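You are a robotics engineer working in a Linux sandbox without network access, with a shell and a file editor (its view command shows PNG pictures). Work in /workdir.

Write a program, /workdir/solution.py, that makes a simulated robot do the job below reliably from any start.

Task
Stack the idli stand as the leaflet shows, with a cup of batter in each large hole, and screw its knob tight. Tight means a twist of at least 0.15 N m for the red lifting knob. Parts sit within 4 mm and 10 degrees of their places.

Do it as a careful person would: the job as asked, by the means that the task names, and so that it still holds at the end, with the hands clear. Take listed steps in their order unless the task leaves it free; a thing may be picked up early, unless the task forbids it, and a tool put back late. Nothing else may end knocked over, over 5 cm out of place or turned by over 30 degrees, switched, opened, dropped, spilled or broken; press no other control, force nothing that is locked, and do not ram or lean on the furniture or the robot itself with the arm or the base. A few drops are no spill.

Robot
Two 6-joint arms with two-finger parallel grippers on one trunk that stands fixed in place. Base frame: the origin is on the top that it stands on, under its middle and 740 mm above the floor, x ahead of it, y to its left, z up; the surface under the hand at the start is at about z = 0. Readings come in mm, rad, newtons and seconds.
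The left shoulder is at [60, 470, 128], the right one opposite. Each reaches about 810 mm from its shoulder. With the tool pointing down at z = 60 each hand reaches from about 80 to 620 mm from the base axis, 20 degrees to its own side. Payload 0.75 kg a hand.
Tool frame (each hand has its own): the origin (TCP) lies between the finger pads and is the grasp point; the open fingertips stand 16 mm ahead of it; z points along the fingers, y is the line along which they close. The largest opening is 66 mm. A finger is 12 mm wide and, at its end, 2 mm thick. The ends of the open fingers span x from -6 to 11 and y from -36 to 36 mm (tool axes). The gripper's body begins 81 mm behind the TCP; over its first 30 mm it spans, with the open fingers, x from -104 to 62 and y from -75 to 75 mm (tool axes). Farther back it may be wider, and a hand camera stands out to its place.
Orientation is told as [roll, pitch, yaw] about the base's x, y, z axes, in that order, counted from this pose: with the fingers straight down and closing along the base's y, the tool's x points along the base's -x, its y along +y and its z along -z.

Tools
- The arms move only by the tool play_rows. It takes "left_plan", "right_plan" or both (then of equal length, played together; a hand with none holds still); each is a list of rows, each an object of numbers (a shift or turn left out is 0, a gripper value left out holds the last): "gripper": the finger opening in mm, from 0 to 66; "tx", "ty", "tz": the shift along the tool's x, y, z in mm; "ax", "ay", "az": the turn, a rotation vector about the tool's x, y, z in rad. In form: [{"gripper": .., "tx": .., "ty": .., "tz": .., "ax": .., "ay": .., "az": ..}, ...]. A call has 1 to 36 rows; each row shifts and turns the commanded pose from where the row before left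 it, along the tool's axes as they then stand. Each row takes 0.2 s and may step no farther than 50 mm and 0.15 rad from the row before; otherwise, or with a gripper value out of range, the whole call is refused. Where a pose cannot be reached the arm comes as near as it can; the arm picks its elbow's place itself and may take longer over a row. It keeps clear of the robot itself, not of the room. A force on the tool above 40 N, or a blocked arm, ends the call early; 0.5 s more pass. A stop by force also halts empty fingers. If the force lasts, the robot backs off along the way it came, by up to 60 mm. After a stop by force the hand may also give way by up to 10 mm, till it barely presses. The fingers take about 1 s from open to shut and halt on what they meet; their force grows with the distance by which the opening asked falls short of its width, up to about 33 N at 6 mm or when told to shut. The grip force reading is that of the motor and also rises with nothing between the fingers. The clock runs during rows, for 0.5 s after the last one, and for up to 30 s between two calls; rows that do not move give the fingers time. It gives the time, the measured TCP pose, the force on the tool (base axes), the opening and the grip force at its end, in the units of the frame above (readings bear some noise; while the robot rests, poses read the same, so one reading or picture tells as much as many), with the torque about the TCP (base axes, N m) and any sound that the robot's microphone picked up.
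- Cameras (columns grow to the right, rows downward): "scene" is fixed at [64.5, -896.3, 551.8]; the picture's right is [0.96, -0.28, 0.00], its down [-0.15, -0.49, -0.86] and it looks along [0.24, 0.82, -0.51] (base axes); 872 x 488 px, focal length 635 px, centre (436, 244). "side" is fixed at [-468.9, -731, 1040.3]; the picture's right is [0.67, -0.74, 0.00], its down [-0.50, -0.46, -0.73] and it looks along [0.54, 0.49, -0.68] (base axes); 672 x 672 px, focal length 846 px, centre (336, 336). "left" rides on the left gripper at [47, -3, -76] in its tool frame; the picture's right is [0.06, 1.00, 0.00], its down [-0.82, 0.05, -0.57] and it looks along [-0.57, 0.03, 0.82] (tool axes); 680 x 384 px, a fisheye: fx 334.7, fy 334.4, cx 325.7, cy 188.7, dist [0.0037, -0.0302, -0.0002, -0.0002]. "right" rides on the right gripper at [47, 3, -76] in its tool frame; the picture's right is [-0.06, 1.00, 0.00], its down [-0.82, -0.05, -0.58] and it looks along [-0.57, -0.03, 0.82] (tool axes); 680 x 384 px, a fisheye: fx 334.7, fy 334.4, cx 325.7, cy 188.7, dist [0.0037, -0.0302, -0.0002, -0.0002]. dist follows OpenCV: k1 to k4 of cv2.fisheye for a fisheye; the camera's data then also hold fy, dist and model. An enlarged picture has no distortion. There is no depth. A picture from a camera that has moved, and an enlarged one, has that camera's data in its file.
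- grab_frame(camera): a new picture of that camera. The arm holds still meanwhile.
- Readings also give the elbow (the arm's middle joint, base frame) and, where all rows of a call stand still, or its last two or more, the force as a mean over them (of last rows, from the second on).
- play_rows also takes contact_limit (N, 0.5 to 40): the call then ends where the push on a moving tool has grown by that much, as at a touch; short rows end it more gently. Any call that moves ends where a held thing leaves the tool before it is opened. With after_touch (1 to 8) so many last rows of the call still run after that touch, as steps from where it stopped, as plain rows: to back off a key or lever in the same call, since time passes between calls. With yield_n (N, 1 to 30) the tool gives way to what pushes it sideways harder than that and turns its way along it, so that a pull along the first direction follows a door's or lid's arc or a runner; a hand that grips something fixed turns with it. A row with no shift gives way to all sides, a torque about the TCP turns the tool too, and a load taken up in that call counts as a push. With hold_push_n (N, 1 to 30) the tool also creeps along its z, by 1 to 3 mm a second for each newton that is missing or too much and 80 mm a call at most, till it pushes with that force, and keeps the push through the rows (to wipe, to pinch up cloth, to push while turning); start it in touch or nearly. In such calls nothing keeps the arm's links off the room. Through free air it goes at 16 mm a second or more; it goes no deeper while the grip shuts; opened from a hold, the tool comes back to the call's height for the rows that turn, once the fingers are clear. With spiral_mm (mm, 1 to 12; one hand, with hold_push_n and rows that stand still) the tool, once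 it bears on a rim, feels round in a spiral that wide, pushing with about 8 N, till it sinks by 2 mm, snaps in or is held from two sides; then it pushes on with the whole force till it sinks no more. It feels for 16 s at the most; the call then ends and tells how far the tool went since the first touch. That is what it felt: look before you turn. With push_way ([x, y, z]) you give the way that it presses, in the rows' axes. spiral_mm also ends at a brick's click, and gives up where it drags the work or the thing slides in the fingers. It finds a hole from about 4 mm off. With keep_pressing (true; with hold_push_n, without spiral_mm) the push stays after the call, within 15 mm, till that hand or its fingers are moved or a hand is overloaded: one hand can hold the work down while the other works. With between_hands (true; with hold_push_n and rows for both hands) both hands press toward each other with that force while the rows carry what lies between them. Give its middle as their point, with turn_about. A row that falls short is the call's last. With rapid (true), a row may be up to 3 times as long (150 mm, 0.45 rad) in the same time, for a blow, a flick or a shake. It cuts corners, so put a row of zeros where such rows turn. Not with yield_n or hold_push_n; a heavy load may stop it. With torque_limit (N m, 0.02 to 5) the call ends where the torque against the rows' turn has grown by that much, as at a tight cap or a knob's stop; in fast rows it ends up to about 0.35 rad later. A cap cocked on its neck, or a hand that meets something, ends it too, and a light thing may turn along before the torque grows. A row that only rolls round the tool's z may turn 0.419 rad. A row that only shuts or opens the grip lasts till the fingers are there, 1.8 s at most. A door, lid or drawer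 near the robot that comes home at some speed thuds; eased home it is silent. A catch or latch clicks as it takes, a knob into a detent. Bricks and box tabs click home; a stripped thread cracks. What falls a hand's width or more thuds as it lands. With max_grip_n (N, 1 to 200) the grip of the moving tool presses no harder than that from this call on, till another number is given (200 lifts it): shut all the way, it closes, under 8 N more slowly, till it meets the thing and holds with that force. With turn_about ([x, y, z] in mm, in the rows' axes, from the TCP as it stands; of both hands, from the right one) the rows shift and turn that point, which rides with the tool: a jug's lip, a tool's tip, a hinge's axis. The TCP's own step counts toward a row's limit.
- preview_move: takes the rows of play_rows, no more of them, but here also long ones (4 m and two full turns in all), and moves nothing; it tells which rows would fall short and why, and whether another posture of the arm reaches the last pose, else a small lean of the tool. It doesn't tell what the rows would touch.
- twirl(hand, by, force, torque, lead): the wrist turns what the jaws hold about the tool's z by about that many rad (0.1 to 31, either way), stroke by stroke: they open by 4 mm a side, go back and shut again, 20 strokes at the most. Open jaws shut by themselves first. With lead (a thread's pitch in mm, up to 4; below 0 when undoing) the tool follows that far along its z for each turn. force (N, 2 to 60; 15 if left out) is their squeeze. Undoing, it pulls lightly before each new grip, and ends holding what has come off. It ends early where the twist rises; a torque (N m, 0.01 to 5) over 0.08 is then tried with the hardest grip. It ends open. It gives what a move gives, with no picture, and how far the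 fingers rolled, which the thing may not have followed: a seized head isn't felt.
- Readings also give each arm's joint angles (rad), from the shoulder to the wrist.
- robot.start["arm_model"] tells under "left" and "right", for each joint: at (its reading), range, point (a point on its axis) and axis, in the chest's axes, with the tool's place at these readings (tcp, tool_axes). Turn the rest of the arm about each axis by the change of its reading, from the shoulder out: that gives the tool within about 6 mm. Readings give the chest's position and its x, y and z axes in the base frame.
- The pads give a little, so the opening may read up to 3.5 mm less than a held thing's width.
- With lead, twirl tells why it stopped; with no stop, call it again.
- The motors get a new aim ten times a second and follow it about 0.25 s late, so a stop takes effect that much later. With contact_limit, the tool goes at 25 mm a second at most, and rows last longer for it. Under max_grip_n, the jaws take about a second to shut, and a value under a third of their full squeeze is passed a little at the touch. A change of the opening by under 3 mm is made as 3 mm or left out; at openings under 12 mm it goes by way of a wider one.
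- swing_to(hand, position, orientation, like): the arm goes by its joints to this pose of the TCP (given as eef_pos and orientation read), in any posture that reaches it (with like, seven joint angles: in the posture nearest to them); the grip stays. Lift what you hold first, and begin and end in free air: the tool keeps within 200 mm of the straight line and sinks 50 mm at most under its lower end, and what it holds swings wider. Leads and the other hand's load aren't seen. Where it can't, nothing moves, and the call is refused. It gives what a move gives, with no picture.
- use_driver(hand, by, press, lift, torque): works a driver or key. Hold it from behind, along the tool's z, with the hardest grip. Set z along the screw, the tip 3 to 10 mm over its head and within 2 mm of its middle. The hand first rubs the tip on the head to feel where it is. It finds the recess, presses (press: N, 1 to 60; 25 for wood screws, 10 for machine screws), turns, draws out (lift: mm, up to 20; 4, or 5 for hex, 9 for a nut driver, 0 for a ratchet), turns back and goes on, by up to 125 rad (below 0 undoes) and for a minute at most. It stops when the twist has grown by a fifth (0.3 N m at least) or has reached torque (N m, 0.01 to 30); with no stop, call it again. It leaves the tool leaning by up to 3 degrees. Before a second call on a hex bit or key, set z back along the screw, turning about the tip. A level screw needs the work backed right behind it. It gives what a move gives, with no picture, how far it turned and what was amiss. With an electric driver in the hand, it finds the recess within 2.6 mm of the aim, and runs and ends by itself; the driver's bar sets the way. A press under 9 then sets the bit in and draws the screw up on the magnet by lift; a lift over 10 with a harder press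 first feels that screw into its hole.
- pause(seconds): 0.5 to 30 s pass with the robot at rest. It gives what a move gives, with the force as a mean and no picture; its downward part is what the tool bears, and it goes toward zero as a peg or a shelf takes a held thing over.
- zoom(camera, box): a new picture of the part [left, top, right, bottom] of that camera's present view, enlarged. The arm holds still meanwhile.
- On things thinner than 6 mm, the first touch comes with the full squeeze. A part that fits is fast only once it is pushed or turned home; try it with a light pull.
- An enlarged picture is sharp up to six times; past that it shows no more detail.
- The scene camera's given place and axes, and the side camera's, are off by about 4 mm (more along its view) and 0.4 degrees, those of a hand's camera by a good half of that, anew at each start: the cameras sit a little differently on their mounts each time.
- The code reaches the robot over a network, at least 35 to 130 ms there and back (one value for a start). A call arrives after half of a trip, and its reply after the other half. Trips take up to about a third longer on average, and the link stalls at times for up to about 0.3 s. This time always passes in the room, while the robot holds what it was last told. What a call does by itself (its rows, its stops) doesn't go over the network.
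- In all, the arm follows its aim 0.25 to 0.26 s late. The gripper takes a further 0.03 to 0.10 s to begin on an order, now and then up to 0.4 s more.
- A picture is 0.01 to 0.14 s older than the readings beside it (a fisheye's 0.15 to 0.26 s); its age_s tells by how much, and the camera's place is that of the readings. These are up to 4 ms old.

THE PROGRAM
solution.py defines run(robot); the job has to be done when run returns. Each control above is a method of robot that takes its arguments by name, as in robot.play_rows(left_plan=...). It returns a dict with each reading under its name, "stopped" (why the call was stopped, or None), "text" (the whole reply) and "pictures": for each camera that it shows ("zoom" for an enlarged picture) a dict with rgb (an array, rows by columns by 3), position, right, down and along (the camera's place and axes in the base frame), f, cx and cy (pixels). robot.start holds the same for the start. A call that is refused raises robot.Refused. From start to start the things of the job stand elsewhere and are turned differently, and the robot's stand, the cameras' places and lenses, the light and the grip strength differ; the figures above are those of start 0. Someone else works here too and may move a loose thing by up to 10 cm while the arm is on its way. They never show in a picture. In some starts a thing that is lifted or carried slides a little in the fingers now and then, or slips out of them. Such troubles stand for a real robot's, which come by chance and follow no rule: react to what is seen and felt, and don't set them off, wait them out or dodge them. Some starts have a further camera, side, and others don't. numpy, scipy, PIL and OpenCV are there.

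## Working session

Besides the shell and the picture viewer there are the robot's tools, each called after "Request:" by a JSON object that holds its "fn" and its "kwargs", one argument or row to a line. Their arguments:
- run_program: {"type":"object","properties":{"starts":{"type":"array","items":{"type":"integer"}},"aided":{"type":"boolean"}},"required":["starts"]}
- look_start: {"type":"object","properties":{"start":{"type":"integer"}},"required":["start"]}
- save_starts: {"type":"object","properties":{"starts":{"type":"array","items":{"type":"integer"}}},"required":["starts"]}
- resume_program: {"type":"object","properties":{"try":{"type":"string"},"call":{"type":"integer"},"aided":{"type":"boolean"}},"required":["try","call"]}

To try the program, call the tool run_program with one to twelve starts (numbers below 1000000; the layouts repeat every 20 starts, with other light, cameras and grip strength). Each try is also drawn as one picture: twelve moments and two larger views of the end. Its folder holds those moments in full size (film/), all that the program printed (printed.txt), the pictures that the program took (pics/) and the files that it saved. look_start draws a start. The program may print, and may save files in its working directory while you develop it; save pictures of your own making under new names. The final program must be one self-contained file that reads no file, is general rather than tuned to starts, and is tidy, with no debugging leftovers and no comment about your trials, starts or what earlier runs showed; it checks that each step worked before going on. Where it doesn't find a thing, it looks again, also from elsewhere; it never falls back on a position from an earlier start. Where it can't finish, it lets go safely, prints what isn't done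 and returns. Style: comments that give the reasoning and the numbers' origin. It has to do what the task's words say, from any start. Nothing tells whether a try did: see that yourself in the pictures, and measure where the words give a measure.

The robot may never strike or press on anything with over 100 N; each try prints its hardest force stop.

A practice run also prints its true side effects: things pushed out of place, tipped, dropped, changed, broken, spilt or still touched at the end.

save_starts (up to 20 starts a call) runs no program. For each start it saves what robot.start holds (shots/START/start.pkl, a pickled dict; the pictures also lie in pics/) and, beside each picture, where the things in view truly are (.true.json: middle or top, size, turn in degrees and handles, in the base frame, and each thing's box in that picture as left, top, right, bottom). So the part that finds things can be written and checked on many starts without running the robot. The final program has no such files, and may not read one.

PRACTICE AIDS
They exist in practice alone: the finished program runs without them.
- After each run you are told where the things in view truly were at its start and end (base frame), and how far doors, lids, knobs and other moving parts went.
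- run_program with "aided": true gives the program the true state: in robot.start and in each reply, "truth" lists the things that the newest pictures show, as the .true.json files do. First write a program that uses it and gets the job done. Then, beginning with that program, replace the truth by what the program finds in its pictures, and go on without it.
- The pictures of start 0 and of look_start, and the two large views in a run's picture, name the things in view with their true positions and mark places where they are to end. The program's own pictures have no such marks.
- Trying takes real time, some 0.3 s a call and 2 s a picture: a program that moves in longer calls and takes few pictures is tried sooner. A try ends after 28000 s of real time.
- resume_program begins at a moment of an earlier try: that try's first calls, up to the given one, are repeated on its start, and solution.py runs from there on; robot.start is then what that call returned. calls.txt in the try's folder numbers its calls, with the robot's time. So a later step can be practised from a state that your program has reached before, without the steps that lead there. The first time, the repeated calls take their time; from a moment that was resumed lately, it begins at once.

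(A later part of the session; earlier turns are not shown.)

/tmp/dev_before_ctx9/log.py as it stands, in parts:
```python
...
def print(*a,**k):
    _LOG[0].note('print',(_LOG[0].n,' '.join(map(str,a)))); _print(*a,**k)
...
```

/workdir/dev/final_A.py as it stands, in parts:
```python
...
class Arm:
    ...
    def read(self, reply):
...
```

View /workdir/pics/m.png

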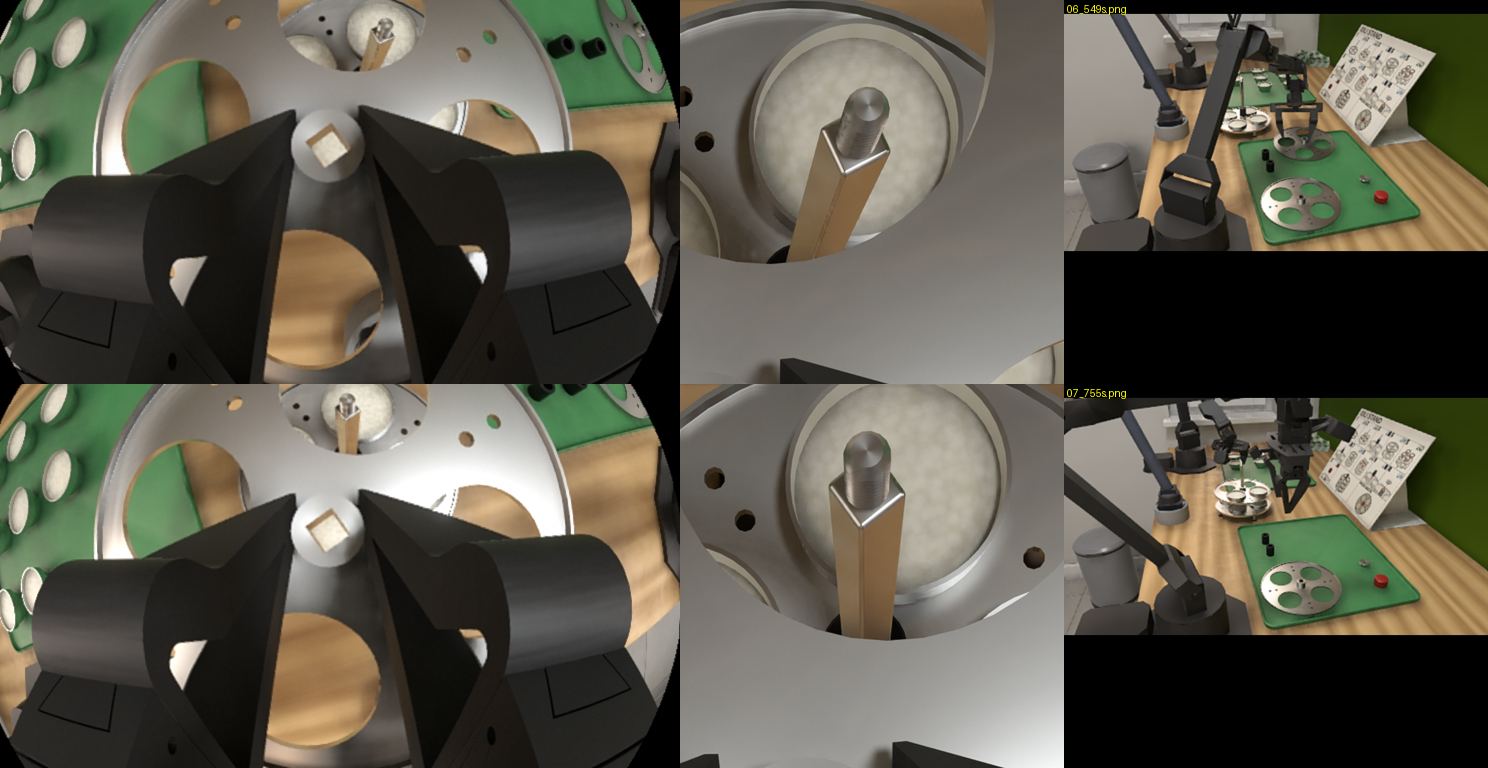

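```bash
cd /workdir && cmp solution.py dev/final_A.py && echo identical && wc -l solution.py && python3 -c "import ast;ast.parse(open('solution.py').read());print('parses')" && grep -nE "open\(|pickle|truth|np\.load|imread|imwrite|\.save\(" solution.py | head; grep -nE "^(import|from) " solution.py
```

```text
identical
2095 solution.py
parses
1137:                verdicts[leg] = verdicts[leg[::-1]] = is_open(poses[leg[0]], poses[leg[1]])
1226:        def is_open(first, second):
1231:        if is_open(*ends):
5:from close by before every grip and every fit. Lengths are in mm, angles in rad.
7:import collections
8:import contextlib
9:import copy
10:import functools
11:import itertools
13:import cv2
14:import numpy as np
15:from scipy.sparse.csgraph import dijkstra
16:from scipy.spatial import ConvexHull
17:from scipy.spatial.transform import Rotation
```

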